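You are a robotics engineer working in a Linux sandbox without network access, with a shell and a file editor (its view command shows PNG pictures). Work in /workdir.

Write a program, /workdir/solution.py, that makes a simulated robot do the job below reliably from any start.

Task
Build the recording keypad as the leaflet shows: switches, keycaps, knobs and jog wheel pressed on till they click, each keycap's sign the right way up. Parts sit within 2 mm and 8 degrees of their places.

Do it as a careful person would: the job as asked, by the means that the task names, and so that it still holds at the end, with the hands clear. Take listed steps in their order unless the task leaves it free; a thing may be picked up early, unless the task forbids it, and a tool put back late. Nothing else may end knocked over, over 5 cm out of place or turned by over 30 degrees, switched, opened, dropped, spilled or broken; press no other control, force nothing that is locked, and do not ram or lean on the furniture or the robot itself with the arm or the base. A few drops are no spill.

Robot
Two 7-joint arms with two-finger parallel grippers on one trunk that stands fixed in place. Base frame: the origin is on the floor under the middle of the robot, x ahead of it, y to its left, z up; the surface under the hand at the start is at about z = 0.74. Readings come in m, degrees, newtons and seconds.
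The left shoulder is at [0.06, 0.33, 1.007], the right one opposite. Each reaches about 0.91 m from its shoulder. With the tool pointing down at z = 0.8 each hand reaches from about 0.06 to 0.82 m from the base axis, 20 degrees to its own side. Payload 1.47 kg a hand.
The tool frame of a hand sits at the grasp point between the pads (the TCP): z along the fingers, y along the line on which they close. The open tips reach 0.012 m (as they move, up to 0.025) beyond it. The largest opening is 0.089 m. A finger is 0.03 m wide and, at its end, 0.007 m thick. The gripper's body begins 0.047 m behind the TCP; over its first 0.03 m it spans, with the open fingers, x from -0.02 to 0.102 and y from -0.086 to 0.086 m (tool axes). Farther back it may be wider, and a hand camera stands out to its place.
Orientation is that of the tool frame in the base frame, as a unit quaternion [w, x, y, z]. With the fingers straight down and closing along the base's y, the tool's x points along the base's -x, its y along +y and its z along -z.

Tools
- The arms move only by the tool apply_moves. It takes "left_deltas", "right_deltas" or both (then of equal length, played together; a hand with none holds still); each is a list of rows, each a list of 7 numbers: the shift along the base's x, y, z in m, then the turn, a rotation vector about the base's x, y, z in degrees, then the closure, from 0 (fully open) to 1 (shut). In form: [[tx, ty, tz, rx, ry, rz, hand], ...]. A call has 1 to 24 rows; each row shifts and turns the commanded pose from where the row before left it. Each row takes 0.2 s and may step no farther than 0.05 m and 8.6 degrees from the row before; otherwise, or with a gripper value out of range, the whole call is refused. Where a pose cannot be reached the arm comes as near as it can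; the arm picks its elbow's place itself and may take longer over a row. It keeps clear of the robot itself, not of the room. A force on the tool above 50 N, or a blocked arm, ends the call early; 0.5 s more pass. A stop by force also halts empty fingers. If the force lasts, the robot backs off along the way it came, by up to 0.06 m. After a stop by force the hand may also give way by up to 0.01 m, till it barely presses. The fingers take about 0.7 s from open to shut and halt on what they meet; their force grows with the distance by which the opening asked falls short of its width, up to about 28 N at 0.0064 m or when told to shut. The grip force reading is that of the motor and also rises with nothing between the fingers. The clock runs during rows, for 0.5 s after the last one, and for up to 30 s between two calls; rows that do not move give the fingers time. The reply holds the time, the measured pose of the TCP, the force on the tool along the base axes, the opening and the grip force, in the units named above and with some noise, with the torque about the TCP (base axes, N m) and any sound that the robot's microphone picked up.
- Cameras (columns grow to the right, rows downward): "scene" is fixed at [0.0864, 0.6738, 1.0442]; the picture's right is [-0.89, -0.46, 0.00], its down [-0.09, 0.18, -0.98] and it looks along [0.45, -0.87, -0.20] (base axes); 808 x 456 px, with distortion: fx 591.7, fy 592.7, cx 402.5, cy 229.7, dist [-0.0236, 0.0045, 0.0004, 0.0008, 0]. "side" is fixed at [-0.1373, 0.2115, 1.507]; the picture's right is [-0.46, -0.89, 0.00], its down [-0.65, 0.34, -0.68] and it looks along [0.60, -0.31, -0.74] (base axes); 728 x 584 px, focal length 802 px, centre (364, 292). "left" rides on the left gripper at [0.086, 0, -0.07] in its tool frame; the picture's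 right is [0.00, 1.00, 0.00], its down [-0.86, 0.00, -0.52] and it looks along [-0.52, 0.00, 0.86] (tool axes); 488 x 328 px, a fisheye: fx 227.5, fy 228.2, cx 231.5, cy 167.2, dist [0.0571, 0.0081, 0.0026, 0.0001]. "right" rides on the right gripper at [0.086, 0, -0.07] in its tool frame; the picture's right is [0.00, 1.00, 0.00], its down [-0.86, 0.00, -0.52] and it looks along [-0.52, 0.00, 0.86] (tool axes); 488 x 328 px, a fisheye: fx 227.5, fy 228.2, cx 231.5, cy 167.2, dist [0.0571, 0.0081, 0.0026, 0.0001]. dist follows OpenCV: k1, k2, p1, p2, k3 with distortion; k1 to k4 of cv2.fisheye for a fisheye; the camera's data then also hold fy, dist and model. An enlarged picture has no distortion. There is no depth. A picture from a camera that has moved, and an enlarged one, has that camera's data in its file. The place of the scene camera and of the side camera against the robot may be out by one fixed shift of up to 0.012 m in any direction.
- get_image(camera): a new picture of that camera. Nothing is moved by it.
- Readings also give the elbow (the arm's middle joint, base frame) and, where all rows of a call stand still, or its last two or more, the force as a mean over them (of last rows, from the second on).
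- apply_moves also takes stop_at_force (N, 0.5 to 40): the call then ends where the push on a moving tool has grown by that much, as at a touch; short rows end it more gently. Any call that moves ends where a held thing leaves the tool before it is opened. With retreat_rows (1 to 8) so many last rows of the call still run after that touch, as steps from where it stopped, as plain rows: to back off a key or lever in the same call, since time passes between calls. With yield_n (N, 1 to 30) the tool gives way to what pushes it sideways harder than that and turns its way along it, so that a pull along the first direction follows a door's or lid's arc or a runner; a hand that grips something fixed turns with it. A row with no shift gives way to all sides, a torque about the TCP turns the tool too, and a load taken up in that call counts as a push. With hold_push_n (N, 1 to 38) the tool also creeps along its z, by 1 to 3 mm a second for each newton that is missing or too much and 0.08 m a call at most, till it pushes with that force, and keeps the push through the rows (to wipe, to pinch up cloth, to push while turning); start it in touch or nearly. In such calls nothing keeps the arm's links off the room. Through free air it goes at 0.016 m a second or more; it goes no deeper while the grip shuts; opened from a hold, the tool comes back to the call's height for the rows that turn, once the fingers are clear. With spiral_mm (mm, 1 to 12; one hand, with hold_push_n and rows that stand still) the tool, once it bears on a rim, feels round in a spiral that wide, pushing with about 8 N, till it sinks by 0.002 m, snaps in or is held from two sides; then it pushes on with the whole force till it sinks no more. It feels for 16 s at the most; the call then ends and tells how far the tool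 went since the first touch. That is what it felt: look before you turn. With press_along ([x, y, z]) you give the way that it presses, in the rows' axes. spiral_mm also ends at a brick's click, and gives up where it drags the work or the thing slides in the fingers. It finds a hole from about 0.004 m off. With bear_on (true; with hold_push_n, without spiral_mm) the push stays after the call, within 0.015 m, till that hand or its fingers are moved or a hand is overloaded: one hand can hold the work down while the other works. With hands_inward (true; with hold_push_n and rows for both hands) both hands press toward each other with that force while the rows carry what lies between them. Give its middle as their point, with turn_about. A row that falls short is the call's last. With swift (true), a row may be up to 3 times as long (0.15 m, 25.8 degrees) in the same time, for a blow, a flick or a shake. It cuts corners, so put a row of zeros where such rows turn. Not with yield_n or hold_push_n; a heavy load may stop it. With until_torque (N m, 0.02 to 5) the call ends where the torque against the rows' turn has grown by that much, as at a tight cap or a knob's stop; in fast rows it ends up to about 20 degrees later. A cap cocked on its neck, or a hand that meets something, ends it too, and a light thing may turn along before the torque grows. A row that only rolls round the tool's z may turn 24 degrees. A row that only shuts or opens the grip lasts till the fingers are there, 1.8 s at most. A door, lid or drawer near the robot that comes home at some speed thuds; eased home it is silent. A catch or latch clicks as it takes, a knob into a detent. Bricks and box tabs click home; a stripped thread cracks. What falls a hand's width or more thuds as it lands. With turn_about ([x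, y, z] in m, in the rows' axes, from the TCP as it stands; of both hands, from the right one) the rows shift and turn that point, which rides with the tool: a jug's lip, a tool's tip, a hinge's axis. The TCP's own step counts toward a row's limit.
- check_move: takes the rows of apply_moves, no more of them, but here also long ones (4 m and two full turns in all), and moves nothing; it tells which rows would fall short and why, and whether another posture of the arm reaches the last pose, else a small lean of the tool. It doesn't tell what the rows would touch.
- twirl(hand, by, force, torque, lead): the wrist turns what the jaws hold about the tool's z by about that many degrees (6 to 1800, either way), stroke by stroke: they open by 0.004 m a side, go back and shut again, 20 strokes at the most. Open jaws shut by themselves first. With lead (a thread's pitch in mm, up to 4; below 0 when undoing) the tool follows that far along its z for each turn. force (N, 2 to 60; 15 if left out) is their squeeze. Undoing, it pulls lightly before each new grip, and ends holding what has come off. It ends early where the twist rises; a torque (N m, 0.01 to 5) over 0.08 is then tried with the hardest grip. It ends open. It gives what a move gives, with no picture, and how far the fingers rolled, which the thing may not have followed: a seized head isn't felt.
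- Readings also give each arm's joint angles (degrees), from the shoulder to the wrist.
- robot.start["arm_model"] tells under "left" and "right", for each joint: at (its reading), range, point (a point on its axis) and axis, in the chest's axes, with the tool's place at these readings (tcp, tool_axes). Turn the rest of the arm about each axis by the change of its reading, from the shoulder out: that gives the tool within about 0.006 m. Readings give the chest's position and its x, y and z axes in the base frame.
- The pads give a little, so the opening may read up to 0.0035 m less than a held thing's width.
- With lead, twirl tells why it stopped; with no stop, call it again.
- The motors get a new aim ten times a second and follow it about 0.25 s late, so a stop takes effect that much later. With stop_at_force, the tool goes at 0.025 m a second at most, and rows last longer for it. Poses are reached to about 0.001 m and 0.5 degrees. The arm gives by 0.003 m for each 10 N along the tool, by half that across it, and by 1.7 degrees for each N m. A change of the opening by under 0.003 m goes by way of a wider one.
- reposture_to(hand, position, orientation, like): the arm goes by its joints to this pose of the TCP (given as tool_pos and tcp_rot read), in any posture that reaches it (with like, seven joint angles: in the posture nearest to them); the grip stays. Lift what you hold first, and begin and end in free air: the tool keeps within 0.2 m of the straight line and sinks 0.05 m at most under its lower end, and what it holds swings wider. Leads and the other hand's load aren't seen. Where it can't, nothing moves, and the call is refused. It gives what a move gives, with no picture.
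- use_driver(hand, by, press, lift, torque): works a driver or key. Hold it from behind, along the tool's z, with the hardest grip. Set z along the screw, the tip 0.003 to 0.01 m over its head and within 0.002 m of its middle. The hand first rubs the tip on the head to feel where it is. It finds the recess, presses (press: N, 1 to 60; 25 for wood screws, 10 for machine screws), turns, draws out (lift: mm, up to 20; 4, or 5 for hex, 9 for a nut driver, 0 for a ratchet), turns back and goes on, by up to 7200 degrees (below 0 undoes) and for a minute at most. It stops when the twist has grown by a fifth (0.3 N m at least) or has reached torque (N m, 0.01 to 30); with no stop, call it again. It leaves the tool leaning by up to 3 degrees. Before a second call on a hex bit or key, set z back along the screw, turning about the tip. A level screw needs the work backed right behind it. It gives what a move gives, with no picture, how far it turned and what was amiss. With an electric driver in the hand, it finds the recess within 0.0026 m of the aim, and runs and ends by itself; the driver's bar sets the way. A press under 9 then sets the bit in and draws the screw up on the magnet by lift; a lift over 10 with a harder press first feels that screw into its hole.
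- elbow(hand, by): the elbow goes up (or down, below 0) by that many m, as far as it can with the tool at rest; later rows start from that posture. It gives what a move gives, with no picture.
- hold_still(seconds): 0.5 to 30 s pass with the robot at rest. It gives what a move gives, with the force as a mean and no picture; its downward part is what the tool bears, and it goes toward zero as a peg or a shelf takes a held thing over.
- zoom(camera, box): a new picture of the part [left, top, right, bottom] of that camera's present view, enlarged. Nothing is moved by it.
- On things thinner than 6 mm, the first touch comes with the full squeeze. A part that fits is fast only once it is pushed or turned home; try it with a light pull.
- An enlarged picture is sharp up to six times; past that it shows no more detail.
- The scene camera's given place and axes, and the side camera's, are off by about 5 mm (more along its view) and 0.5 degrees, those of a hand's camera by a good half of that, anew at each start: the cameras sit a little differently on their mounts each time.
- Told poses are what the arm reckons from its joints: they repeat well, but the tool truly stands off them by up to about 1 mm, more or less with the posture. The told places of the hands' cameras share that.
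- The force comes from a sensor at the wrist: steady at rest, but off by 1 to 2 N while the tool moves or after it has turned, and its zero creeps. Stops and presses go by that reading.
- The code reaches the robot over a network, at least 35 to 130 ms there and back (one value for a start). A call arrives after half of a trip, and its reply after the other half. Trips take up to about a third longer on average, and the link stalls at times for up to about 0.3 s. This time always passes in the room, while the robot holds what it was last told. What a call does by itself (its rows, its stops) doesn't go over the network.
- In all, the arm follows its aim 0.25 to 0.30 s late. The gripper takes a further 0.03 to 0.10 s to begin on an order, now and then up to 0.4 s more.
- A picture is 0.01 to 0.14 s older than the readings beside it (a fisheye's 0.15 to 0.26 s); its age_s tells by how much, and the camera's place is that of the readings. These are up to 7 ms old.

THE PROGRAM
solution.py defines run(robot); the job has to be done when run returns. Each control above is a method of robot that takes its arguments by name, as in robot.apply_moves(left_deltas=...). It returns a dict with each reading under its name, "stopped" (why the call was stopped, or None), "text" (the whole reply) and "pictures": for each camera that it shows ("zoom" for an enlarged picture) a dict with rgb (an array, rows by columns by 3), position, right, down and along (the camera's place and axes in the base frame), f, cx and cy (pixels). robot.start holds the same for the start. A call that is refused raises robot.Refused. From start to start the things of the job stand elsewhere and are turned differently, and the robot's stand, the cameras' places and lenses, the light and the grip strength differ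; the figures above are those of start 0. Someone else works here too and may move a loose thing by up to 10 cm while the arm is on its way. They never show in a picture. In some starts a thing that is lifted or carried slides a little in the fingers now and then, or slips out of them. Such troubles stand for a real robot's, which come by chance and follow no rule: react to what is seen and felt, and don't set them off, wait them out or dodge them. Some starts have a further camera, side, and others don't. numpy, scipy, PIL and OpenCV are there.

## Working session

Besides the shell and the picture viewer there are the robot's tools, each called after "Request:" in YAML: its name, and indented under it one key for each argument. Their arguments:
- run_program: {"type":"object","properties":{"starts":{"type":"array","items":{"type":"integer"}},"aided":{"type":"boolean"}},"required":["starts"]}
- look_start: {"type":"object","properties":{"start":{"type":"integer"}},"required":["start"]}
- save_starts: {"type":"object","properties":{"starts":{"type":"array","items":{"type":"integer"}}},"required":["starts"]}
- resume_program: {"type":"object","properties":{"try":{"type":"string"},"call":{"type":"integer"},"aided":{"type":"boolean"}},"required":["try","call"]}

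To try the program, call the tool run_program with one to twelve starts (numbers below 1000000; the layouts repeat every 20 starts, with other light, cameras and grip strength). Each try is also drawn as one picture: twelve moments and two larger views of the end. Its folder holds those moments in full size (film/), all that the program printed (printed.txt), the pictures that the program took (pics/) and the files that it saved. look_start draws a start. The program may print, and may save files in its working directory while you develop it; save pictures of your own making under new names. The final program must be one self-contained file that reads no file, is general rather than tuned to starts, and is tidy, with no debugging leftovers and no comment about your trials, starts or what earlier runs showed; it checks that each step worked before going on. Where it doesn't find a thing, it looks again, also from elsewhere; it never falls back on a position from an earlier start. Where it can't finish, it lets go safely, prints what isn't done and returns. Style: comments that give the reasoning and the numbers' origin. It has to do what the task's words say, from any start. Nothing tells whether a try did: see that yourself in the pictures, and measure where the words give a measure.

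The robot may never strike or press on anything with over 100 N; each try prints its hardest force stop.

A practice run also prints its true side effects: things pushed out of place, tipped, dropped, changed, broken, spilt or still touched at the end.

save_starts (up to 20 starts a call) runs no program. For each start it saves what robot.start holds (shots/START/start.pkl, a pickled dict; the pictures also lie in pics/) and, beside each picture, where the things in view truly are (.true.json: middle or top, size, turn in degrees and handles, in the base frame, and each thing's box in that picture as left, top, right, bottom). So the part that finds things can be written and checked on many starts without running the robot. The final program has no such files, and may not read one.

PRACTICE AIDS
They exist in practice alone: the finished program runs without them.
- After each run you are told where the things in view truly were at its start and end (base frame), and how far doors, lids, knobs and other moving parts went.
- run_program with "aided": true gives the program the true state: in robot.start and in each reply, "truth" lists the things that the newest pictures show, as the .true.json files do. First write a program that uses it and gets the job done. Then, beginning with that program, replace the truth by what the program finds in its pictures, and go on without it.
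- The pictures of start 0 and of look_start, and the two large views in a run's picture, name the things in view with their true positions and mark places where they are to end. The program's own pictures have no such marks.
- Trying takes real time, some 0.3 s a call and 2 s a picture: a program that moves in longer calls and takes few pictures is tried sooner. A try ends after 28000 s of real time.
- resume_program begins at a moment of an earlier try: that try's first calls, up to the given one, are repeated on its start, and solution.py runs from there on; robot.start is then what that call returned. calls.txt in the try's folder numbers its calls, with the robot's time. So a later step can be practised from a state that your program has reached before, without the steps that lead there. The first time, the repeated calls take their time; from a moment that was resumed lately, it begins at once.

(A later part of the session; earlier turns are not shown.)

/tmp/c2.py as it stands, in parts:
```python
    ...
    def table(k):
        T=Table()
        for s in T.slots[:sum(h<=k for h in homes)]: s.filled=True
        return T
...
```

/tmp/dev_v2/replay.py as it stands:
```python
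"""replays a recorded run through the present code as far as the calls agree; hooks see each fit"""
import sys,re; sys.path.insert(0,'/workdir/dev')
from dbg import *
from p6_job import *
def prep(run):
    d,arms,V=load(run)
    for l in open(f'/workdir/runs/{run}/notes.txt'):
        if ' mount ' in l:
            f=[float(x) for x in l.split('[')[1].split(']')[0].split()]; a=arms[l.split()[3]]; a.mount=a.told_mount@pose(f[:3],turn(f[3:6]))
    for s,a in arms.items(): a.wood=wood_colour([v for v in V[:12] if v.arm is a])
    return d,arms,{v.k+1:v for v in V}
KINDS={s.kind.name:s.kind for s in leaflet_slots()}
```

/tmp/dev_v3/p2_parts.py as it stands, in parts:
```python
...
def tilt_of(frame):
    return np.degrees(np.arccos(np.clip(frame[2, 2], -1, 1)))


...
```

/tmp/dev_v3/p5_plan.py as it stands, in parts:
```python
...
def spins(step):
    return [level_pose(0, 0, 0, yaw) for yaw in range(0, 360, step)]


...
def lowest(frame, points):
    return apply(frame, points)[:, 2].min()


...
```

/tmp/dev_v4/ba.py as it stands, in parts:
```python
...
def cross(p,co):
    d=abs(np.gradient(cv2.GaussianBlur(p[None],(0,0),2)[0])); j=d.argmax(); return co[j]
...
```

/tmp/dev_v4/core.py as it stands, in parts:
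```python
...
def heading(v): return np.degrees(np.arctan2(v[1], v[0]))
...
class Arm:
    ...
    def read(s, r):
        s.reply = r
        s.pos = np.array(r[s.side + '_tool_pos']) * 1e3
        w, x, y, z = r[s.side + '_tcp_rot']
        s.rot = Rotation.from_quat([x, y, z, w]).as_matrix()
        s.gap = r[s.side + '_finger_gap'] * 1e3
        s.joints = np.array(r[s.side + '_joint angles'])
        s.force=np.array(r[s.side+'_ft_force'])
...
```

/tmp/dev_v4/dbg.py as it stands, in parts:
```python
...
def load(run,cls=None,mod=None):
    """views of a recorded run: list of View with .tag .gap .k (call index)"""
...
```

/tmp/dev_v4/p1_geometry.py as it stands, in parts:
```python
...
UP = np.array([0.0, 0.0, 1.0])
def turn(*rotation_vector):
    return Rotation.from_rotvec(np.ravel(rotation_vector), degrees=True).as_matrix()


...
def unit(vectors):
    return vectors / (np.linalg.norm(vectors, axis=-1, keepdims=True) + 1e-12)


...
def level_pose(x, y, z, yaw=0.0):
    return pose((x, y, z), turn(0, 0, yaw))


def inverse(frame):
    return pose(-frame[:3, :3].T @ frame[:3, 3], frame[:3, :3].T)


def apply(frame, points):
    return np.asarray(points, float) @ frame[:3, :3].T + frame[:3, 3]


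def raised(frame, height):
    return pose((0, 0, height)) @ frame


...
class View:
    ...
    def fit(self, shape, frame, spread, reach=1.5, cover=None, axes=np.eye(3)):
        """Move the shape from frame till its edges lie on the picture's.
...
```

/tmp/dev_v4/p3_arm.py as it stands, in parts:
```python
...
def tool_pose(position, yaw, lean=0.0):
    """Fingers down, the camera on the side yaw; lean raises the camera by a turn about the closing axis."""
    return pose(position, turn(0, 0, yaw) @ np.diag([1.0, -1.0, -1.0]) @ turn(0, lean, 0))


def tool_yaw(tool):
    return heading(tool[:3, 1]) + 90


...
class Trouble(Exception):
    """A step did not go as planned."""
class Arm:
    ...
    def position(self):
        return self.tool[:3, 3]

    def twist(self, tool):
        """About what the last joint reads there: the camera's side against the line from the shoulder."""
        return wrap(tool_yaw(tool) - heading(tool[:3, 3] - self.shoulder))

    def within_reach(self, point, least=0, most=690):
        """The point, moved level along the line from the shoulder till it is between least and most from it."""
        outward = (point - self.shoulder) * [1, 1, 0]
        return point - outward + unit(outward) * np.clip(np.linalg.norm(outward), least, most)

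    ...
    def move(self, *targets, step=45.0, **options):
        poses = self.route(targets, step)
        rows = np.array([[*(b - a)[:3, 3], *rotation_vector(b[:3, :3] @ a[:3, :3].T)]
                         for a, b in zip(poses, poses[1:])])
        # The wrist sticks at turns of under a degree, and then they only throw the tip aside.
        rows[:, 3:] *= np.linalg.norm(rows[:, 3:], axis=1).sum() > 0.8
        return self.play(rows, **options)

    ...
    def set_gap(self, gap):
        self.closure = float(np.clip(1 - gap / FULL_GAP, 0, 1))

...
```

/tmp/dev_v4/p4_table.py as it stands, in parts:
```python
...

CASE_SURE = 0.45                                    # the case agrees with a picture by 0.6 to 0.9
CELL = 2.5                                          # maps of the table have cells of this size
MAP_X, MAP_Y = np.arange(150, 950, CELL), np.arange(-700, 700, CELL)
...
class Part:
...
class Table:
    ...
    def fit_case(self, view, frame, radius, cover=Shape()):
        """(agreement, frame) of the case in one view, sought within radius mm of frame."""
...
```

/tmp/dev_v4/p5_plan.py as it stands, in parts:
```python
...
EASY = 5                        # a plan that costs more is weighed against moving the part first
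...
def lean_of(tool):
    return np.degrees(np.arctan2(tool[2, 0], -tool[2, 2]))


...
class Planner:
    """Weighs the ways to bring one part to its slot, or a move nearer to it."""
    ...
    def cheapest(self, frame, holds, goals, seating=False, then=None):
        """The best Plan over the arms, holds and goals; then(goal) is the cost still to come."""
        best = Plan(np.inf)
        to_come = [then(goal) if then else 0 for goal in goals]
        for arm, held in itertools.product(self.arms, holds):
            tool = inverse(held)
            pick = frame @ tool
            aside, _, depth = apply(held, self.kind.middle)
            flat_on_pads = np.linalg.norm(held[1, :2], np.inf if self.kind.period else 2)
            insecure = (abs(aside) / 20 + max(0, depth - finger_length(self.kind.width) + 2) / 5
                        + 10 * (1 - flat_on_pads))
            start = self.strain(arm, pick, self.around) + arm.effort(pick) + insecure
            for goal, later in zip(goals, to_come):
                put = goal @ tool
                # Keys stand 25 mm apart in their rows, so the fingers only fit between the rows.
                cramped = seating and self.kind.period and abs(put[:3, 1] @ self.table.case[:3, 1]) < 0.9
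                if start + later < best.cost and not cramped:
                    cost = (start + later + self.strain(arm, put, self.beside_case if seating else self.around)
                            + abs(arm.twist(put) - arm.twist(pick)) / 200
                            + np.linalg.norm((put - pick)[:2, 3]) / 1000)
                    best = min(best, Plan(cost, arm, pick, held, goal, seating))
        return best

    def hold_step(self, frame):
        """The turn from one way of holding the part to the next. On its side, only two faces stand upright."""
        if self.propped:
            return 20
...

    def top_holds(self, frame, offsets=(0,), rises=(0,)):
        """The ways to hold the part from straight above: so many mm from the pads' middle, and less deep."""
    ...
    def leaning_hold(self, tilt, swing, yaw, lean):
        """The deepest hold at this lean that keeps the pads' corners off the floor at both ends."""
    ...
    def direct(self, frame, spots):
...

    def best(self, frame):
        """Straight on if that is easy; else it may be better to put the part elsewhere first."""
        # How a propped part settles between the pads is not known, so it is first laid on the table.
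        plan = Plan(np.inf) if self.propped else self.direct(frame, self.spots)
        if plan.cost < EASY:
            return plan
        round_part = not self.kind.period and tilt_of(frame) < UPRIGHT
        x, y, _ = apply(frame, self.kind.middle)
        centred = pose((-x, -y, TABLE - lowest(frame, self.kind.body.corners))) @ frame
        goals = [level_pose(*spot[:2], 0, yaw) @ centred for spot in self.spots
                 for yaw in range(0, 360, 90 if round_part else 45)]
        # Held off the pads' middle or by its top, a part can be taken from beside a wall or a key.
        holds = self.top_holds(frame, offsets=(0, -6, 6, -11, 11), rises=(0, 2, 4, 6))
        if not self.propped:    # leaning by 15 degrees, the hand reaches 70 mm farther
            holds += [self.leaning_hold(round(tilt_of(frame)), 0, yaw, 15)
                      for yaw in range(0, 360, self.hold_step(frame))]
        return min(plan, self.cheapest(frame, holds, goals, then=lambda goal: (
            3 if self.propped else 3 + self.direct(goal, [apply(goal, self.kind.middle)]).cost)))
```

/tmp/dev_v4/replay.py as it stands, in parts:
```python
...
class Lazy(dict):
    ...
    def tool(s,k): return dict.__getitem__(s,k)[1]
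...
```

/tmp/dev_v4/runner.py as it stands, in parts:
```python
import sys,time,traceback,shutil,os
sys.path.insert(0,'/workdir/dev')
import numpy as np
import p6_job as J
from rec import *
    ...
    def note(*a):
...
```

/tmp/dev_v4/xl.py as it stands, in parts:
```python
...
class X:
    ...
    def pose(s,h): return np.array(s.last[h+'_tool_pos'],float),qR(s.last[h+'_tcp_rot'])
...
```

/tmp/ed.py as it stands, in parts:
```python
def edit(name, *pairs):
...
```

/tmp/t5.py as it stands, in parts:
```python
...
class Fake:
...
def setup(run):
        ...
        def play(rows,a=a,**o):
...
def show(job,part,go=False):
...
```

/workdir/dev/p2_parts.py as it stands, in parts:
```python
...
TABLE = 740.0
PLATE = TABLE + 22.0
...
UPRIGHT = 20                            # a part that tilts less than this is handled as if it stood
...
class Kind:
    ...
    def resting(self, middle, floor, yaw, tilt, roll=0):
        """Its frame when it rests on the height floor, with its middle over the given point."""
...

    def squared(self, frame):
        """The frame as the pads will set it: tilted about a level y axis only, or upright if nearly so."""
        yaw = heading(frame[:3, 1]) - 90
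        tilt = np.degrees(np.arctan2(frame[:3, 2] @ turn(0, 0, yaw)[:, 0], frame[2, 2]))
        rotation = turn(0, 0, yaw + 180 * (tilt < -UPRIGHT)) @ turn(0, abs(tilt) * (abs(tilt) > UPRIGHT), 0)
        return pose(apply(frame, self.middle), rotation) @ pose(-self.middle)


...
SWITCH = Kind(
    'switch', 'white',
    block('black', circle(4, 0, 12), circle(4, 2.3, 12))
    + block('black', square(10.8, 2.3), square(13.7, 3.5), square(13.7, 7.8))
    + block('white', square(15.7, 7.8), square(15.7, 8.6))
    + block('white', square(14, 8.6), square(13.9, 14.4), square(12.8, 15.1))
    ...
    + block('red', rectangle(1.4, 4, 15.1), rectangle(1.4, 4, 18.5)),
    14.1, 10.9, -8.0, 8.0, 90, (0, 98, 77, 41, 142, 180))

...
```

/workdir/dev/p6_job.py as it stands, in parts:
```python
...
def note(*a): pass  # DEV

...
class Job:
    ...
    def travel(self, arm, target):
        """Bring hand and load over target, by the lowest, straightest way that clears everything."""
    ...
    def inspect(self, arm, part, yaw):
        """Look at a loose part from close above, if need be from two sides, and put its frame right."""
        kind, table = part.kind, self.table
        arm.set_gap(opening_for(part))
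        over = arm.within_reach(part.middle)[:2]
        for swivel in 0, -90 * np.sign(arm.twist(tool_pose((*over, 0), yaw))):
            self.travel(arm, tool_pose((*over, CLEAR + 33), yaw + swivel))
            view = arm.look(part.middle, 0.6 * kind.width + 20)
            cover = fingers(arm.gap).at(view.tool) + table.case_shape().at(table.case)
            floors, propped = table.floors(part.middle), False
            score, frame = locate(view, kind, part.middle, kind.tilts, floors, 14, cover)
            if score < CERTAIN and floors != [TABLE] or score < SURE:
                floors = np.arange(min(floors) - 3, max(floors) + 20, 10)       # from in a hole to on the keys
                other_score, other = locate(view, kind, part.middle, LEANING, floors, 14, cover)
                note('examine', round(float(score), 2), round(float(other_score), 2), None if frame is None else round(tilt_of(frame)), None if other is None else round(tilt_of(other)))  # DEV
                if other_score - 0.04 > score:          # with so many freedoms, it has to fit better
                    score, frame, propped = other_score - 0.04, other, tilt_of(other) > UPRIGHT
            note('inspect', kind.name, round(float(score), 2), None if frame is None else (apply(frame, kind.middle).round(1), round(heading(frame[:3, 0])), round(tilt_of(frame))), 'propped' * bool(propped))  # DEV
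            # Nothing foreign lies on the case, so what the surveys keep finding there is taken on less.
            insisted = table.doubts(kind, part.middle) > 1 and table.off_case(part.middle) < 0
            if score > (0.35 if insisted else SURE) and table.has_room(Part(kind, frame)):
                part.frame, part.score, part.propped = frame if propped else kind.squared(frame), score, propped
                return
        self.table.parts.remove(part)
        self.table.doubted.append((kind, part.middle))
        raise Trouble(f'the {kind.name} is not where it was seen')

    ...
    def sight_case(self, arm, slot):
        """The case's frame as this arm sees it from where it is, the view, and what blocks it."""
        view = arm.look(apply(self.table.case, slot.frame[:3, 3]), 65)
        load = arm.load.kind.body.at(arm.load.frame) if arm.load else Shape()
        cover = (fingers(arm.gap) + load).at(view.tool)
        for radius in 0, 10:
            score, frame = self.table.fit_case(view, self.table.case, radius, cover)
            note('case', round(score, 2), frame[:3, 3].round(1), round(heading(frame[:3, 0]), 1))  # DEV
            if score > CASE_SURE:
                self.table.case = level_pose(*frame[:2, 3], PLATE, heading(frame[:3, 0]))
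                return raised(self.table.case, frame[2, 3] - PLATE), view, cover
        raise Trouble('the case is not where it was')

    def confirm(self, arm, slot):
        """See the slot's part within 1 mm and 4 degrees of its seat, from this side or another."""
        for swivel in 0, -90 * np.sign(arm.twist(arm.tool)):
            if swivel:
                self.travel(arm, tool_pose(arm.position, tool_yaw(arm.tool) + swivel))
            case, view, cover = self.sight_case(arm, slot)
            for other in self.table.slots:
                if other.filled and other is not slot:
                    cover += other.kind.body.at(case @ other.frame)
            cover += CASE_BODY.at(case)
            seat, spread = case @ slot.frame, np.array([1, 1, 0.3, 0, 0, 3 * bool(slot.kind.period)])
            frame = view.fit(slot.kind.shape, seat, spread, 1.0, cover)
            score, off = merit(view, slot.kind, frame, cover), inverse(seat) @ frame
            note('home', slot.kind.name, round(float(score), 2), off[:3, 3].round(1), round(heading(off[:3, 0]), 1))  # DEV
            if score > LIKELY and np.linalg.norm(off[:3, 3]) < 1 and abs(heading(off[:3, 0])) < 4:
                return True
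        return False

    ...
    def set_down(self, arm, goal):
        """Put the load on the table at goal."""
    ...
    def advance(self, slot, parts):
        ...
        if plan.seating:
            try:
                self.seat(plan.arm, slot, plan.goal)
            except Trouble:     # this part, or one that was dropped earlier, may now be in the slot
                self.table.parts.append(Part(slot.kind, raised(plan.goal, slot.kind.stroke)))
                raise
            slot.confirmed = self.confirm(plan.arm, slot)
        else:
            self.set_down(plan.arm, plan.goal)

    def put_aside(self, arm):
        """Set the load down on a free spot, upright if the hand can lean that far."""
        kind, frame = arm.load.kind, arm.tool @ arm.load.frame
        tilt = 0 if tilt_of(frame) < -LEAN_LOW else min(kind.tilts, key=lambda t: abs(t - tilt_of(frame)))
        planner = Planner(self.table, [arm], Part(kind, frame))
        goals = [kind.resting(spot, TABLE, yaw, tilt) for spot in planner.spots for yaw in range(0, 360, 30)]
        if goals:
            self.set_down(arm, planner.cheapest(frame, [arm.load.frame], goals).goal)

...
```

```bash
cd /workdir; python3 - <<'E'
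import sys; sys.path.insert(0,'/tmp')
from ed import edit
edit('p2_parts.py',
("    14.1, 10.9, -8.0, 8.0, 90,","    14.1, 10.2, -8.0, 8.0, 90,"),
('''    def squared(self, frame):''','''    def retilted(self, frame, tilt):
        """The frame turned about the part's middle, the shortest way, till it has this tilt."""
        middle, axis = apply(frame, self.middle), unit(np.cross(UP, frame[:3, 2]))
        return pose(middle, turn(axis * (tilt - tilt_of(frame)))) @ pose(-middle) @ frame

    def squared(self, frame):'''))
edit('p4_table.py',
("CASE_SURE = 0.45                                    # the case agrees with a picture by 0.6 to 0.9",
 "CASE_SURE = 0.38        # the case agrees with a picture by 0.47 to 0.9, and in a wrong place by up to 0.35"),
("CELL = 2.5                                          # maps","CELL = 2.5              # maps"))
edit('p5_plan.py',
("+ 10 * (1 - flat_on_pads))","+ 30 * (1 - flat_on_pads))"),
(('    def best(self, frame):',None),'''    def placings(self, frame, step):
        """The part, tilted as in frame, on each free spot and turned there in steps of so many degrees."""
        x, y, _ = apply(frame, self.kind.middle)
        centred = pose((-x, -y, TABLE - lowest(frame, self.kind.body.corners))) @ frame
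        return [pose((*spot[:2], 0)) @ spin @ centred for spot in self.spots for spin in spins(step)]

    def best(self, frame):
        """Straight on if that is easy; else it may be better to put the part elsewhere first."""
        # Held off the pads' middle or by its top, a part can be taken from beside a wall or a key.
        holds, tilt = self.top_holds(frame, offsets=(0, -6, 6, -11, 11), rises=(0, 2, 4, 6)), tilt_of(frame)
        if self.propped:
            # Wedged askew in a hole, it would take the tray or the case along. So its first
            # move is only up by the hole's depth, and toward upright by up to 30 degrees.
            eased = self.kind.retilted(frame, max(0, tilt - 30) if tilt < 45 else tilt)
            return self.cheapest(frame, holds, [raised(eased, SWITCH.stroke)])
        plan = self.direct(frame, self.spots)
        if plan.cost < EASY:
            return plan
        # Leaning by 15 degrees, the hand reaches 70 mm farther.
        holds += [self.leaning_hold(round(tilt), 0, yaw, 15) for yaw in range(0, 360, self.hold_step(frame))]
        goals = self.placings(frame, 45 if self.kind.period or tilt > UPRIGHT else 90)
        return min(plan, self.cheapest(frame, holds, goals, then=lambda goal: (
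            3 + self.direct(goal, [apply(goal, self.kind.middle)]).cost)))
'''))
edit('p6_job.py',
("score, frame, propped = other_score - 0.04, other, tilt_of(other) > UPRIGHT","score, frame, propped = other_score - 0.04, other, tilt_of(other) > 10"),
(('        for radius in 0, 10:\n',"    def confirm("),'''        score, frame = self.table.fit_case(view, self.table.case, 0, cover)
        if score < 0.55:        # search past the keys' pitch, so that a fit one key off has to beat the true one
            score, frame = max((score, frame), self.table.fit_case(view, self.table.case, 30, cover),
                               key=lambda fit: fit[0])
        note('case', round(score, 2), frame[:3, 3].round(1), round(heading(frame[:3, 0]), 1))  # DEV
        if score < CASE_SURE:
            raise Trouble('the case is not where it was')
        self.table.case = level_pose(*frame[:2, 3], PLATE, heading(frame[:3, 0]))
        return raised(self.table.case, frame[2, 3] - PLATE), view, cover

'''),
('''        else:
            self.set_down(plan.arm, plan.goal)
''','''        elif part.propped:      # how it has settled between the pads is not known, so it goes to the table first
            plan.arm.move(plan.goal @ inverse(plan.arm.load.frame), step=2, stop_at_force=8)
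            self.put_aside(plan.arm)
        else:
            self.set_down(plan.arm, plan.goal)
'''),
('''        goals = [kind.resting(spot, TABLE, yaw, tilt) for spot in planner.spots for yaw in range(0, 360, 30)]
''','''        goals = planner.placings(kind.retilted(frame, tilt), 30)
'''))
E
sed -n '/def put_aside/,/def recover/p' dev/p6_job.py
cat > dev/stress.py <<'E'
"""practice only: opens the fingers on purpose to exercise the recovery code"""
import sys; sys.path.insert(0,'/workdir/dev')
import runner, p6_job as J
from p6_job import *
class Stress(J.Job):
    rng=None
    def seat(s,arm,slot,goal):
        T=s.table
        if s.rng is None:
            s.rng=np.random.default_rng(int(abs(T.case[0,3]*977+arm.position[1]*31)*10)); r=s.rng
            s.todo=set(r.choice(8,3,replace=False))|set(8+r.choice(8,3,replace=False))|{16+int(r.integers(3))}|({19} if r.random()<.5 else {16+int(r.integers(3))})
        i=T.slots.index(slot); r=s.rng
        if i not in s.todo: return super().seat(arm,slot,goal)
        s.todo.discard(i); mode=r.choice(['way','way','slot','slot','case','lean'])
        end=raised(goal@inverse(arm.load.frame),slot.kind.stroke+16); here=arm.tool.copy(); way=unit((end-here)[:3,3]*[1,1,0]); v=0
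        if mode=='slot': tgt=pose([*r.normal(0,3,2),0])@end
        elif mode=='case': tgt=pose([*r.normal(0,20,2),0])@end; v=r.uniform(0,15)
        else:
            f=r.uniform(0.05,0.6); p=here[:3,3]*(1-f)+end[:3,3]*f; p[2]=here[2,3]; v=r.uniform(5,25)
            tgt=tool_pose(p,tool_yaw(here),0)
            if mode=='lean': tgt=tool_pose(arm.within_reach(p,400,600),heading(p-arm.shoulder)+80*np.sign(arm.twist(here)),r.choice([-30,45,58])); v=0
        s.travel(arm,tgt); J.note('DROP',slot.kind.name,mode,arm.position.round(),round(v))
        arm.load=None; arm.set_gap(arm.gap+6); arm.play([[*(way*v),0,0,0]]*3); arm.closure=0.95
        raise Trouble('dropped on purpose')
def body(robot):
    J.Job=Stress; J.run(robot)
def run(robot): runner.run(robot,body)
E
printf "import sys\nsys.path.insert(0,'/workdir/dev')\nfrom stress import run\n" > solution.py; cat /tmp/t5.py | head -30
```

```text
    def put_aside(self, arm):
        """Set the load down on a free spot, upright if the hand can lean that far."""
        kind, frame = arm.load.kind, arm.tool @ arm.load.frame
        tilt = 0 if tilt_of(frame) < -LEAN_LOW else min(kind.tilts, key=lambda t: abs(t - tilt_of(frame)))
        planner = Planner(self.table, [arm], Part(kind, frame))
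        goals = planner.placings(kind.retilted(frame, tilt), 30)
        if goals:
            self.set_down(arm, planner.cheapest(frame, [arm.load.frame], goals).goal)

    def recover(self):
import sys,time; sys.path.insert(0,'/workdir/dev')
from replay import *
import p6_job
p6_job.note=print
class Fake:
    Refused=KeyError
    def __init__(s,start): s.start=start
start=pickle.load(open('/workdir/shots/0/start.pkl','rb'))
def setup(run):
    S=stored(run)[0]; job=Job(Fake(start)); T=job.table
    T.find_case(S); T.map_ground(S); T.find_parts(S); T.map_clutter()
    for a in job.arms:
        a.parked=True; a.tool=tool_pose((300,a.sign*520,1070),-a.sign*70); a.joints[6]=a.sign*a.twist(a.tool)
        def play(rows,a=a,**o):
            rows=np.array(rows); assert np.linalg.norm(rows[:,:3],axis=1).max()<50 and np.linalg.norm(rows[:,3:],axis=1).max()<8.6
            a.trace=[]
            for r in rows:
                a.tool=pose(a.position+r[:3],turn(r[3:])@a.tool[:3,:3]); a.trace.append(round(lowest(a.tool,a.outside())-TABLE))
            a.joints[6]=a.sign*a.twist(a.tool); return True
        a.play=play
    job.park=lambda arm:None
    return job,T
def show(job,part,go=False):
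    T=job.table; slot=[s for s in T.slots if s.kind is part.kind][0]; t=time.time()
    p=Planner(T,job.arms,part,slot).best(part.frame)
    print(part.kind.name,part.middle.round(),p.arm.side,round(p.cost,1),'seat' if p.seating else 'MOVE','tw',round(p.arm.twist(p.pick)),'lean',round(lean_of(p.pick)),p.goal[:3,3].round(),round(tilt_of(p.goal)),round(lean_of(p.goal@inverse(p.held))),apply(p.held,part.kind.middle).round(1),round(time.time()-t,1),flush=True)
    if go:
        a=p.arm; a.gap=opening_for(part); t=time.time(); job.travel(a,p.pick); print('   to',a.trace)
        a.tool=p.pick; a.load=Part(part.kind,p.held); a.gap=part.kind.width; T.parts.remove(part)
        job.travel(a,raised(p.goal@inverse(p.held),(part.kind.stroke+16)*p.seating)); print('   carry',a.trace,round(time.time()-t,1)); a.load=None; T.parts.append(part)
```

```bash
cd /workdir; sed -n '31,40p' /tmp/t5.py; cat > /tmp/t6.py <<'E'
import sys; sys.argv=sys.argv[:1]
exec(open('/tmp/t5.py').read())
job,T=setup('013_start12')
p=[q for q in T.parts if q.kind is SWITCH and q.middle[2]>752][0]
f0=p.frame.copy()
for yaw,tilt in (0,18),(90,25),(180,40),(270,25),(45,70):
    p.frame=pose(apply(f0,SWITCH.middle)+UP*1.5,turn(0,0,yaw)@turn(0,tilt,0))@pose(-SWITCH.middle); p.propped=True; show(job,p)
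    pl=Planner(T,job.arms,p,T.slots[0]).best(p.frame); fr=pl.goal; a=pl.arm; a.tool=fr@inverse(pl.held); a.load=Part(SWITCH,pl.held)
    job.set_down=lambda arm,goal: print('    aside',goal[:3,3].round(),round(tilt_of(goal)),'lean',round(lean_of(goal@inverse(arm.load.frame))),'roll',(goal@inverse(arm.load.frame))[2,1].round(2),'tw',round(arm.twist(goal@inverse(arm.load.frame))))
    job.put_aside(a); a.load=None
E
timeout 300 python3 /tmp/t6.py
```

```text
if __name__=='__main__':
  for run in sys.argv[1:]:
    job,T=setup(run); print(run)
    for k,part in enumerate(list(T.parts)): show(job,part,k%3==0)
switch [485. 145. 756.] right 4.3 MOVE tw -128 lean 0 [485. 145. 755.] 0 3 [-6.  -0.  25.7] 0.0
    aside [597.  72. 740.] 0 lean 3 roll -0.3 tw -116
switch [485. 145. 756.] left 1.7 MOVE tw -67 lean 0 [485. 145. 755.] 0 -25 [-0.  0. 24.] 0.1
    aside [598.  72. 740.] 0 lean -25 roll 0.0 tw -64
switch [485. 145. 756.] left 9.8 MOVE tw 124 lean 0 [487. 145. 755.] 10 6 [ 6.  0. 26.] 0.1
    aside [315. 238. 740.] 0 lean 8 roll -0.63 tw 123
switch [485. 145. 756.] left 1.7 MOVE tw -67 lean 0 [485. 145. 755.] 0 25 [ 0.  0. 24.] 0.1
    aside [598.  73. 740.] 0 lean 25 roll 0.0 tw -65
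switch [485. 145. 756.] left 4.1 MOVE tw -90 lean 0 [479. 139. 761.] 70 0 [-11.  -0.  24.] 0.1
    aside [591.  66. 746.] 77 lean 7 roll 0.04 tw -89
```

Request:
run_program:
  starts: [41,43,44,45,47,49]

```text
start 41: the program ran to its end; ended at 2840 s after 1626 calls; force stops 0; side effects: none; picture: runs/016_start41/film.png
truly, at the start (base frame, m): keypad case middle [0.515, 0.077, 0.757], turned 173.0 degrees; key switch middle [0.638, 0.327, 0.749], turned -140.0 degrees; key switch middle [0.407, 0.299, 0.749], turned -157.0 degrees; key switch middle [0.534, 0.291, 0.754], turned -88.0 degrees; key switch middle [0.417, 0.24, 0.749], turned 97.0 degrees; key switch middle [0.673, 0.315, 0.749], turned 97.0 degrees; key switch middle [0.582, 0.323, 0.754], turned -88.0 degrees; key switch middle [0.583, 0.293, 0.754], turned -88.0 degrees; key switch middle [0.717, 0.195, 0.749], turned 50.0 degrees; blue keycap middle [0.594, -0.124, 0.745], turned -101.0 degrees; black keycap middle [0.508, -0.155, 0.745], turned -66.0 degrees; green keycap middle [0.61, -0.053, 0.745], turned -120.0 degrees; red keycap middle [0.536, -0.092, 0.745], turned -114.0 degrees; orange keycap middle [0.564, -0.191, 0.745], turned -165.0 degrees; purple keycap middle [0.497, -0.05, 0.745], turned 39.0 degrees; yellow keycap middle [0.66, 0.116, 0.745], turned -165.0 degrees
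truly, at the end (base frame, m): keypad case middle [0.514, 0.078, 0.757], turned 174.0 degrees; key switch middle [0.516, 0.124, 0.763], turned 83.0 degrees; key switch middle [0.561, 0.074, 0.763], turned 174.0 degrees; key switch middle [0.536, 0.077, 0.763], turned -97.0 degrees; key switch middle [0.541, 0.122, 0.763], turned -96.0 degrees; key switch middle [0.511, 0.08, 0.763], turned 84.0 degrees; key switch middle [0.566, 0.119, 0.763], turned -96.0 degrees; key switch middle [0.59, 0.116, 0.763], turned -7.0 degrees; key switch middle [0.586, 0.072, 0.763], turned 84.0 degrees; blue keycap middle [0.59, 0.116, 0.775], turned 174.0 degrees; black keycap middle [0.566, 0.119, 0.775], turned 174.0 degrees; green keycap middle [0.541, 0.122, 0.775], turned 174.0 degrees; red keycap middle [0.516, 0.124, 0.775], turned 174.0 degrees; orange keycap middle [0.586, 0.072, 0.775], turned 173.0 degrees; purple keycap middle [0.561, 0.074, 0.775], turned 174.0 degrees; yellow keycap middle [0.536, 0.077, 0.775], turned 174.0 degrees
switch: the fingers did not close on the switch
switch: dropped on purpose
switch: dropped on purpose
switch: the hand met something on its way down
switch: dropped on purpose
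switch: the part has slipped out of the fingers
switch: the switch is not where it was seen
purple keycap: dropped on purpose
white keycap: dropped on purpose
green keycap: dropped on purpose
teal knob: dropped on purpose
teal knob: the hand met something on its way down
teal knob: the hand met something on its way down
teal knob: the hand met something on its way down
teal knob: the hand met something on its way down
teal knob: the hand met something on its way down
teal knob: the hand met something on its way down
teal knob: the hand met something on its way down
teal knob: the hand met something on its way down
teal knob: the hand met something on its way down
teal knob: the hand met something on its way down
teal knob: the hand met something on its way down
teal knob: the hand met something on its way down
teal knob: the hand met something on its way down
teal knob: the hand met something on its way down
teal knob: the hand met something on its way down
teal knob: the hand met something on its way down
teal knob: the hand met something on its way down
teal knob: the hand met something on its way down
teal knob: the hand met something on its way down
teal knob: the hand met something on its way down
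teal knob: the hand met something on its way down
teal knob: the hand met something on its way down
teal knob: the hand met something on its way down
Not done: the teal knob at [-26.  47.] mm on the case is not on.
real 5245

start 43: the program ran to its end; ended at 139 s after 98 calls; force stops 0; side effects: none; picture: runs/016_start43/film.png
truly, at the start (base frame, m): keypad case middle [0.578, 0.062, 0.757], turned -98.0 degrees; key switch middle [0.373, 0.274, 0.749], turned -50.0 degrees; key switch middle [0.338, 0.265, 0.749], turned 97.0 degrees; key switch middle [0.32, 0.12, 0.749], turned 168.0 degrees; key switch middle [0.437, 0.215, 0.754], turned -90.0 degrees; key switch middle [0.487, 0.305, 0.754], turned -90.0 degrees; key switch middle [0.487, 0.275, 0.754], turned -90.0 degrees; key switch middle [0.487, 0.245, 0.754], turned -90.0 degrees; key switch middle [0.487, 0.215, 0.754], turned -90.0 degrees; blue keycap middle [0.484, -0.127, 0.745], turned -109.0 degrees; black keycap middle [0.437, -0.212, 0.745], turned 168.0 degrees; green keycap middle [0.64, -0.163, 0.745], turned -42.0 degrees; red keycap middle [0.378, -0.067, 0.745], turned 108.0 degrees; orange keycap middle [0.466, -0.248, 0.745], turned -172.0 degrees; purple keycap middle [0.421, -0.162, 0.745], turned 39.0 degrees; yellow keycap middle [0.594, -0.145, 0.745], turned -179.0 degrees
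truly, at the end (base frame, m): keypad case middle [0.578, 0.062, 0.757], turned -98.0 degrees; key switch middle [0.373, 0.274, 0.749], turned -50.0 degrees; key switch middle [0.338, 0.265, 0.749], turned 97.0 degrees; key switch middle [0.32, 0.12, 0.749], turned 168.0 degrees; key switch middle [0.437, 0.215, 0.754], turned -90.0 degrees; key switch middle [0.487, 0.305, 0.754], turned -90.0 degrees; key switch middle [0.487, 0.275, 0.754], turned -90.0 degrees; key switch middle [0.487, 0.245, 0.754], turned -90.0 degrees; key switch middle [0.487, 0.215, 0.754], turned -90.0 degrees; blue keycap middle [0.484, -0.127, 0.745], turned -109.0 degrees; black keycap middle [0.437, -0.212, 0.745], turned 168.0 degrees; green keycap middle [0.64, -0.163, 0.745], turned -42.0 degrees; red keycap middle [0.378, -0.067, 0.745], turned 108.0 degrees; orange keycap middle [0.466, -0.248, 0.745], turned -172.0 degrees; purple keycap middle [0.421, -0.162, 0.745], turned 39.0 degrees; yellow keycap middle [0.594, -0.145, 0.745], turned -179.0 degrees
Stopped early: the views of the case do not agree
Not done: the switch at [-72.  -1.] mm on the case is not on.
Not done: the switch at [-47.  -1.] mm on the case is not on.
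Not done: the switch at [-22.  -1.] mm on the case is not on.
Not done: the switch at [ 3. -1.] mm on the case is not on.
Not done: the switch at [-72. -46.] mm on the case is not on.
Not done: the switch at [-47. -46.] mm on the case is not on.
Not done: the switch at [-22. -46.] mm on the case is not on.
Not done: the switch at [  3. -46.] mm on the case is not on.
Not done: the orange keycap at [-72.  -1.] mm on the case is not on.
Not done: the purple keycap at [-47.  -1.] mm on the case is not on.
Not done: the yellow keycap at [-22.  -1.] mm on the case is not on.
Not done: the white keycap at [ 3. -1.] mm on the case is not on.
Not done: the blue keycap at [-72. -46.] mm on the case is not on.
Not done: the black keycap at [-47. -46.] mm on the case is not on.
Not done: the green keycap at [-22. -46.] mm on the case is not on.
Not done: the red keycap at [  3. -46.] mm on the case is not on.
Not done: the gold knob at [-68.  47.] mm on the case is not on.
Not done: the teal knob at [-26.  47.] mm on the case is not on.
Not done: the pink knob at [16. 47.] mm on the case is not on.
Not done: the jog wheel at [ 60. -22.] mm on the case is not on.
real 242

start 44: the program ran to its end; ended at 3961 s after 1510 calls; force stops 0; side effects: none; picture: runs/016_start44/film.png
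truly, at the start (base frame, m): keypad case middle [0.551, 0.118, 0.757], turned -153.0 degrees; key switch middle [0.336, 0.275, 0.749], turned 105.0 degrees; key switch middle [0.327, 0.217, 0.749], turned 56.0 degrees; key switch middle [0.365, 0.314, 0.749], turned 75.0 degrees; key switch middle [0.365, 0.205, 0.749], turned -20.0 degrees; key switch middle [0.487, 0.355, 0.754], turned -90.0 degrees; key switch middle [0.373, 0.376, 0.749], turned 155.0 degrees; key switch middle [0.487, 0.295, 0.754], turned -90.0 degrees; key switch middle [0.487, 0.265, 0.754], turned -90.0 degrees; blue keycap middle [0.421, -0.036, 0.745], turned -29.0 degrees; black keycap middle [0.302, -0.037, 0.745], turned -29.0 degrees; green keycap middle [0.592, -0.019, 0.745], turned 88.0 degrees; red keycap middle [0.37, 0.018, 0.745], turned -137.0 degrees; orange keycap middle [0.424, -0.184, 0.745], turned -108.0 degrees; purple keycap middle [0.304, -0.105, 0.745], turned 91.0 degrees; yellow keycap middle [0.545, -0.071, 0.745], turned -89.0 degrees
truly, at the end (base frame, m): keypad case middle [0.551, 0.118, 0.757], turned -153.0 degrees; key switch middle [0.592, 0.141, 0.763], turned 117.0 degrees; key switch middle [0.549, 0.169, 0.763], turned 28.0 degrees; key switch middle [0.57, 0.129, 0.763], turned 27.0 degrees; key switch middle [0.572, 0.181, 0.763], turned 27.0 degrees; key switch middle [0.548, 0.118, 0.763], turned -153.0 degrees; key switch middle [0.614, 0.152, 0.763], turned 117.0 degrees; key switch middle [0.594, 0.192, 0.763], turned -63.0 degrees; key switch middle [0.527, 0.158, 0.763], turned -62.0 degrees; blue keycap middle [0.346, 0.201, 0.745], turned -165.0 degrees; black keycap middle [0.601, 0.173, 0.771], turned -151.0 degrees; green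 keycap middle [0.549, 0.169, 0.775], turned -153.0 degrees; red keycap middle [0.527, 0.158, 0.775], turned -152.0 degrees; orange keycap middle [0.614, 0.152, 0.775], turned -153.0 degrees; purple keycap middle [0.592, 0.141, 0.775], turned -152.0 degrees; yellow keycap middle [0.57, 0.129, 0.775], turned -153.0 degrees
switch: dropped on purpose
switch: dropped on purpose
switch: dropped on purpose
switch: the switch is not where it was seen
switch: the arm fell short
orange keycap: dropped on purpose
yellow keycap: dropped on purpose
yellow keycap: the fingers did not close on the yellow keycap
white keycap: the fingers did not close on the white keycap
black keycap: dropped on purpose
black keycap: the hand met something on its way down
black keycap: the black keycap is not where it was seen
black keycap: the hand met something on its way down
black keycap: the hand met something on its way down
black keycap: the black keycap is not where it was seen
black keycap: the black keycap is not where it was seen
black keycap: the hand met something on its way down
black keycap: the black keycap is not where it was seen
black keycap: the hand met something on its way down
black keycap: the fingers did not close on the black keycap
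black keycap: the black keycap is not where it was seen
black keycap: the black keycap is not where it was seen
black keycap: the hand met something on its way down
black keycap: the black keycap is not where it was seen
black keycap: the hand met something on its way down
black keycap: the fingers did not close on the black keycap
black keycap: the black keycap is not where it was seen
black keycap: the black keycap is not where it was seen
black keycap: the black keycap is not where it was seen
black keycap: the hand met something on its way down
black keycap: the black keycap is not where it was seen
black keycap: the black keycap is not where it was seen
gold knob: dropped on purpose
teal knob: dropped on purpose
Not done: the black keycap at [-47. -46.] mm on the case is not on.
real 7528

start 45: the program ran to its end; ended at 3081 s after 1668 calls; force stops 0; side effects: none; picture: runs/016_start45/film.png
truly, at the start (base frame, m): keypad case middle [0.52, 0.058, 0.757], turned -66.0 degrees; key switch middle [0.292, 0.216, 0.749], turned -174.0 degrees; key switch middle [0.332, 0.233, 0.749], turned 65.0 degrees; key switch middle [0.374, 0.241, 0.749], turned 134.0 degrees; key switch middle [0.437, 0.215, 0.754], turned -90.0 degrees; key switch middle [0.61, 0.245, 0.749], turned -82.0 degrees; key switch middle [0.487, 0.275, 0.754], turned -90.0 degrees; key switch middle [0.487, 0.245, 0.754], turned -90.0 degrees; key switch middle [0.487, 0.215, 0.754], turned -90.0 degrees; blue keycap middle [0.469, -0.182, 0.745], turned -73.0 degrees; black keycap middle [0.314, -0.206, 0.745], turned -50.0 degrees; green keycap middle [0.413, -0.091, 0.745], turned 174.0 degrees; red keycap middle [0.369, -0.024, 0.745], turned 27.0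 degrees; orange keycap middle [0.395, -0.216, 0.745], turned 128.0 degrees; purple keycap middle [0.349, -0.151, 0.745], turned -65.0 degrees; yellow keycap middle [0.575, -0.086, 0.745], turned -89.0 degrees
truly, at the end (base frame, m): keypad case middle [0.519, 0.058, 0.757], turned -65.0 degrees; key switch middle [0.457, 0.081, 0.763], turned -155.0 degrees; key switch middle [0.519, 0.055, 0.763], turned 24.0 degrees; key switch middle [0.468, 0.059, 0.763], turned 25.0 degrees; key switch middle [0.488, 0.123, 0.763], turned -65.0 degrees; key switch middle [0.509, 0.077, 0.763], turned -65.0 degrees; key switch middle [0.447, 0.104, 0.763], turned -66.0 degrees; key switch middle [0.478, 0.036, 0.763], turned -66.0 degrees; key switch middle [0.498, 0.1, 0.763], turned -66.0 degrees; blue keycap middle [0.447, 0.104, 0.775], turned -65.0 degrees; black keycap middle [0.457, 0.081, 0.775], turned -59.0 degrees; green keycap middle [0.482, 0.076, 0.767], turned -55.0 degrees; red keycap middle [0.478, 0.036, 0.775], turned -66.0 degrees; orange keycap middle [0.488, 0.123, 0.775], turned -66.0 degrees; purple keycap middle [0.498, 0.1, 0.775], turned -65.0 degrees; yellow keycap middle [0.509, 0.077, 0.775], turned -66.0 degrees
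switch: dropped on purpose
switch: dropped on purpose
switch: dropped on purpose
switch: the hand met something on its way down
switch: the hand met something on its way down
switch: the hand met something on its way down
switch: the hand met something on its way down
switch: the hand met something on its way down
orange keycap: the fingers did not close on the orange keycap
yellow keycap: dropped on purpose
yellow keycap: the yellow keycap is not where it was seen
blue keycap: dropped on purpose
green keycap: dropped on purpose
green keycap: the hand met something on its way down
green keycap: the hand met something on its way down
green keycap: the fingers did not close on the green keycap
green keycap: the hand met something on its way down
green keycap: the hand met something on its way down
green keycap: the hand met something on its way down
green keycap: the hand met something on its way down
green keycap: the hand met something on its way down
green keycap: the hand met something on its way down
green keycap: the hand met something on its way down
green keycap: the hand met something on its way down
green keycap: the hand met something on its way down
green keycap: the hand met something on its way down
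green keycap: the hand met something on its way down
green keycap: the hand met something on its way down
green keycap: the hand met something on its way down
green keycap: the hand met something on its way down
green keycap: the hand met something on its way down
green keycap: the hand met something on its way down
green keycap: the hand met something on its way down
green keycap: the hand met something on its way down
green keycap: the hand met something on its way down
green keycap: the hand met something on its way down
gold knob: dropped on purpose
jog wheel: dropped on purpose
Not done: the green keycap at [-22. -46.] mm on the case is not on.
real 5811

start 47: the program ran to its end; ended at 410 s after 239 calls; force stops 0; side effects: none; picture: runs/016_start47/film.png
truly, at the start (base frame, m): keypad case middle [0.327, -0.088, 0.757], turned -177.0 degrees; key switch middle [0.394, 0.248, 0.754], turned -93.0 degrees; key switch middle [0.392, 0.218, 0.754], turned -93.0 degrees; key switch middle [0.339, 0.163, 0.749], turned -8.0 degrees; key switch middle [0.335, 0.029, 0.749], turned -98.0 degrees; key switch middle [0.444, 0.245, 0.754], turned -93.0 degrees; key switch middle [0.442, 0.215, 0.754], turned -93.0 degrees; key switch middle [0.441, 0.185, 0.754], turned -93.0 degrees; key switch middle [0.44, 0.093, 0.749], turned -38.0 degrees; blue keycap middle [0.477, -0.264, 0.745], turned 144.0 degrees; black keycap middle [0.33, -0.296, 0.745], turned 111.0 degrees; green keycap middle [0.561, -0.221, 0.745], turned -29.0 degrees; red keycap middle [0.315, -0.189, 0.745], turned -96.0 degrees; orange keycap middle [0.52, -0.345, 0.745], turned -140.0 degrees; purple keycap middle [0.411, -0.263, 0.745], turned -13.0 degrees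; yellow keycap middle [0.488, -0.195, 0.745], turned -82.0 degrees
truly, at the end (base frame, m): keypad case middle [0.326, -0.087, 0.757], turned -177.0 degrees; key switch middle [0.393, 0.248, 0.754], turned -93.0 degrees; key switch middle [0.392, 0.218, 0.754], turned -93.0 degrees; key switch middle [0.359, -0.039, 0.77], turned -179.0 degrees; key switch middle [0.398, -0.083, 0.763], turned -88.0 degrees; key switch middle [0.348, -0.085, 0.763], turned 93.0 degrees; key switch middle [0.396, -0.038, 0.763], turned -177.0 degrees; key switch middle [0.323, -0.086, 0.763], turned -178.0 degrees; key switch middle [0.373, -0.084, 0.763], turned -87.0 degrees; blue keycap middle [0.477, -0.264, 0.745], turned 144.0 degrees; black keycap middle [0.33, -0.296, 0.745], turned 111.0 degrees; green keycap middle [0.561, -0.221, 0.745], turned -29.0 degrees; red keycap middle [0.315, -0.189, 0.745], turned -96.0 degrees; orange keycap middle [0.52, -0.345, 0.745], turned -140.0 degrees; purple keycap middle [0.411, -0.263, 0.745], turned -13.0 degrees; yellow keycap middle [0.488, -0.195, 0.745], turned -82.0 degrees
switch: dropped on purpose
switch: dropped on purpose
switch: dropped on purpose
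Traceback (most recent call last):
  File "/workdir/dev/runner.py", line 13, in run
    try: (body or J.run)(robot)
         ~~~~~~~~~~~~~~~^^^^^^^
  File "/workdir/dev/stress.py", line 26, in body
    J.Job=Stress; J.run(robot)
                  ~~~~~^^^^^^^
  File "/workdir/dev/p6_job.py", line 392, in run
    job.build()
    ~~~~~~~~~^^
  File "/workdir/dev/p6_job.py", line 386, in build
    self.fill(slot)
    ~~~~~~~~~^^^^^^
  File "/workdir/dev/p6_job.py", line 367, in fill
    self.look_over()
    ~~~~~~~~~~~~~~^^
  File "/workdir/dev/p6_job.py", line 355, in look_over
    return self.survey()
           ~~~~~~~~~~~^^
  File "/workdir/dev/p6_job.py", line 88, in survey
    self.table.find_parts(views)
    ~~~~~~~~~~~~~~~~~~~~~^^^^^^^
  File "/workdir/dev/p4_table.py", line 183, in find_parts
    found = [part for kind, point in places for part in self.try_kind(kind, point, views, kind.tilts[:1])]
                                                        ~~~~~~~~~~~~~^^^^^^^^^^^^^^^^^^^^^^^^^^^^^^^^^^^^
  File "/workdir/dev/p4_table.py", line 213, in try_kind
    score, frame = locate(view, kind, point, tilts, self.floors(point), 8)
                   ~~~~~~^^^^^^^^^^^^^^^^^^^^^^^^^^^^^^^^^^^^^^^^^^^^^^^^^
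  File "/workdir/dev/p2_parts.py", line 275, in locate
    for _, frame in slide_into_place(view, shape, frames, radius, 0.5, cover)[:3]:
                    ~~~~~~~~~~~~~~~~^^^^^^^^^^^^^^^^^^^^^^^^^^^^^^^^^^^^^^^^^
  File "/workdir/dev/p2_parts.py", line 232, in slide_into_place
    small = cv2.resize(view.soft[low[1]:high[1], low[0]:high[0]], None, fx=shrink, fy=shrink,
cv2.error: OpenCV(4.12.0) /io/opencv/modules/imgproc/src/resize.cpp:4214: error: (-215:Assertion failed) !dsize.empty() in function 'resize'

real 674

start 49: the program ran to its end; ended at 2457 s after 1036 calls; force stops 0; side effects: none; picture: runs/016_start49/film.png
truly, at the start (base frame, m): keypad case middle [0.462, 0.16, 0.757], turned -90.0 degrees; key switch middle [0.307, 0.316, 0.749], turned -78.0 degrees; key switch middle [0.353, 0.378, 0.749], turned 34.0 degrees; key switch middle [0.263, 0.282, 0.749], turned -79.0 degrees; key switch middle [0.246, 0.244, 0.749], turned -40.0 degrees; key switch middle [0.513, 0.471, 0.749], turned -133.0 degrees; key switch middle [0.437, 0.375, 0.754], turned -90.0 degrees; key switch middle [0.437, 0.345, 0.754], turned -90.0 degrees; key switch middle [0.318, 0.257, 0.749], turned 134.0 degrees; blue keycap middle [0.391, -0.044, 0.745], turned -69.0 degrees; black keycap middle [0.355, -0.165, 0.745], turned 19.0 degrees; green keycap middle [0.49, -0.07, 0.745], turned 168.0 degrees; red keycap middle [0.322, 0.19, 0.745], turned 112.0 degrees; orange keycap middle [0.341, -0.103, 0.745], turned -12.0 degrees; purple keycap middle [0.247, 0.012, 0.745], turned 60.0 degrees; yellow keycap middle [0.511, -0.026, 0.745], turned 99.0 degrees
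truly, at the end (base frame, m): keypad case middle [0.461, 0.16, 0.757], turned -90.0 degrees; key switch middle [0.46, 0.157, 0.763], turned -90.0 degrees; key switch middle [0.415, 0.232, 0.763], turned 90.0 degrees; key switch middle [0.415, 0.207, 0.763], turned -90.0 degrees; key switch middle [0.46, 0.182, 0.763], turned -90.0 degrees; key switch middle [0.46, 0.232, 0.763], turned -180.0 degrees; key switch middle [0.46, 0.207, 0.763], turned -90.0 degrees; key switch middle [0.415, 0.182, 0.763], turned -89.0 degrees; key switch middle [0.415, 0.157, 0.763], turned -180.0 degrees; blue keycap middle [0.415, 0.232, 0.775], turned -90.0 degrees; black keycap middle [0.415, 0.207, 0.776], turned -84.0 degrees; green keycap middle [0.415, 0.182, 0.775], turned -90.0 degrees; red keycap middle [0.415, 0.157, 0.775], turned -90.0 degrees; orange keycap middle [0.46, 0.232, 0.775], turned -90.0 degrees; purple keycap middle [0.46, 0.207, 0.775], turned -90.0 degrees; yellow keycap middle [0.46, 0.182, 0.775], turned -90.0 degrees
ay down
switch: dropped on purpose
purple keycap: dropped on purpose
white keycap: dropped on purpose
black keycap: dropped on purpose
black keycap: the black keycap is not where it was seen
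black keycap: the black keycap is not where it was seen
black keycap: the hand met something on its way down
black keycap: the black keycap is not where it was seen
black keycap: the black keycap is not where it was seen
black keycap: the hand met something on its way down
black keycap: the black keycap is not where it was seen
black keycap: the fingers did not close on the black keycap
black keycap: the hand met something on its way down
black keycap: the black keycap is not where it was seen
Traceback (most recent call last):
  File "/workdir/dev/runner.py", line 13, in run
    try: (body or J.run)(robot)
         ~~~~~~~~~~~~~~~^^^^^^^
  File "/workdir/dev/stress.py", line 26, in body
    J.Job=Stress; J.run(robot)
                  ~~~~~^^^^^^^
  File "/workdir/dev/p6_job.py", line 392, in run
    job.build()
    ~~~~~~~~~^^
  File "/workdir/dev/p6_job.py", line 386, in build
    self.fill(slot)
    ~~~~~~~~~^^^^^^
  File "/workdir/dev/p6_job.py", line 367, in fill
    self.look_over()
    ~~~~~~~~~~~~~~^^
  File "/workdir/dev/p6_job.py", line 355, in look_over
    return self.survey()
           ~~~~~~~~~~~^^
  File "/workdir/dev/p6_job.py", line 88, in survey
    self.table.find_parts(views)
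    ~~~~~~~~~~~~~~~~~~~~~^^^^^^^
  File "/workdir/dev/p4_table.py", line 183, in find_parts
    found = [part for kind, point in places for part in self.try_kind(kind, point, views, kind.tilts[:1])]
                                                        ~~~~~~~~~~~~~^^^^^^^^^^^^^^^^^^^^^^^^^^^^^^^^^^^^
  File "/workdir/dev/p4_table.py", line 213, in try_kind
    score, frame = locate(view, kind, point, tilts, self.floors(point), 8)
                   ~~~~~~^^^^^^^^^^^^^^^^^^^^^^^^^^^^^^^^^^^^^^^^^^^^^^^^^
  File "/workdir/dev/p2_parts.py", line 275, in locate
    for _, frame in slide_into_place(view, shape, frames, radius, 0.5, cover)[:3]:
                    ~~~~~~~~~~~~~~~~^^^^^^^^^^^^^^^^^^^^^^^^^^^^^^^^^^^^^^^^^
  File "/workdir/dev/p2_parts.py", line 232, in slide_into_place
    small = cv2.resize(view.soft[low[1]:high[1], low[0]:high[0]], None, fx=shrink, fy=shrink,
cv2.error: OpenCV(4.12.0) /io/opencv/modules/imgproc/src/resize.cpp:4214: error: (-215:Assertion failed) !dsize.empty() in function 'resize'

real 4743
```

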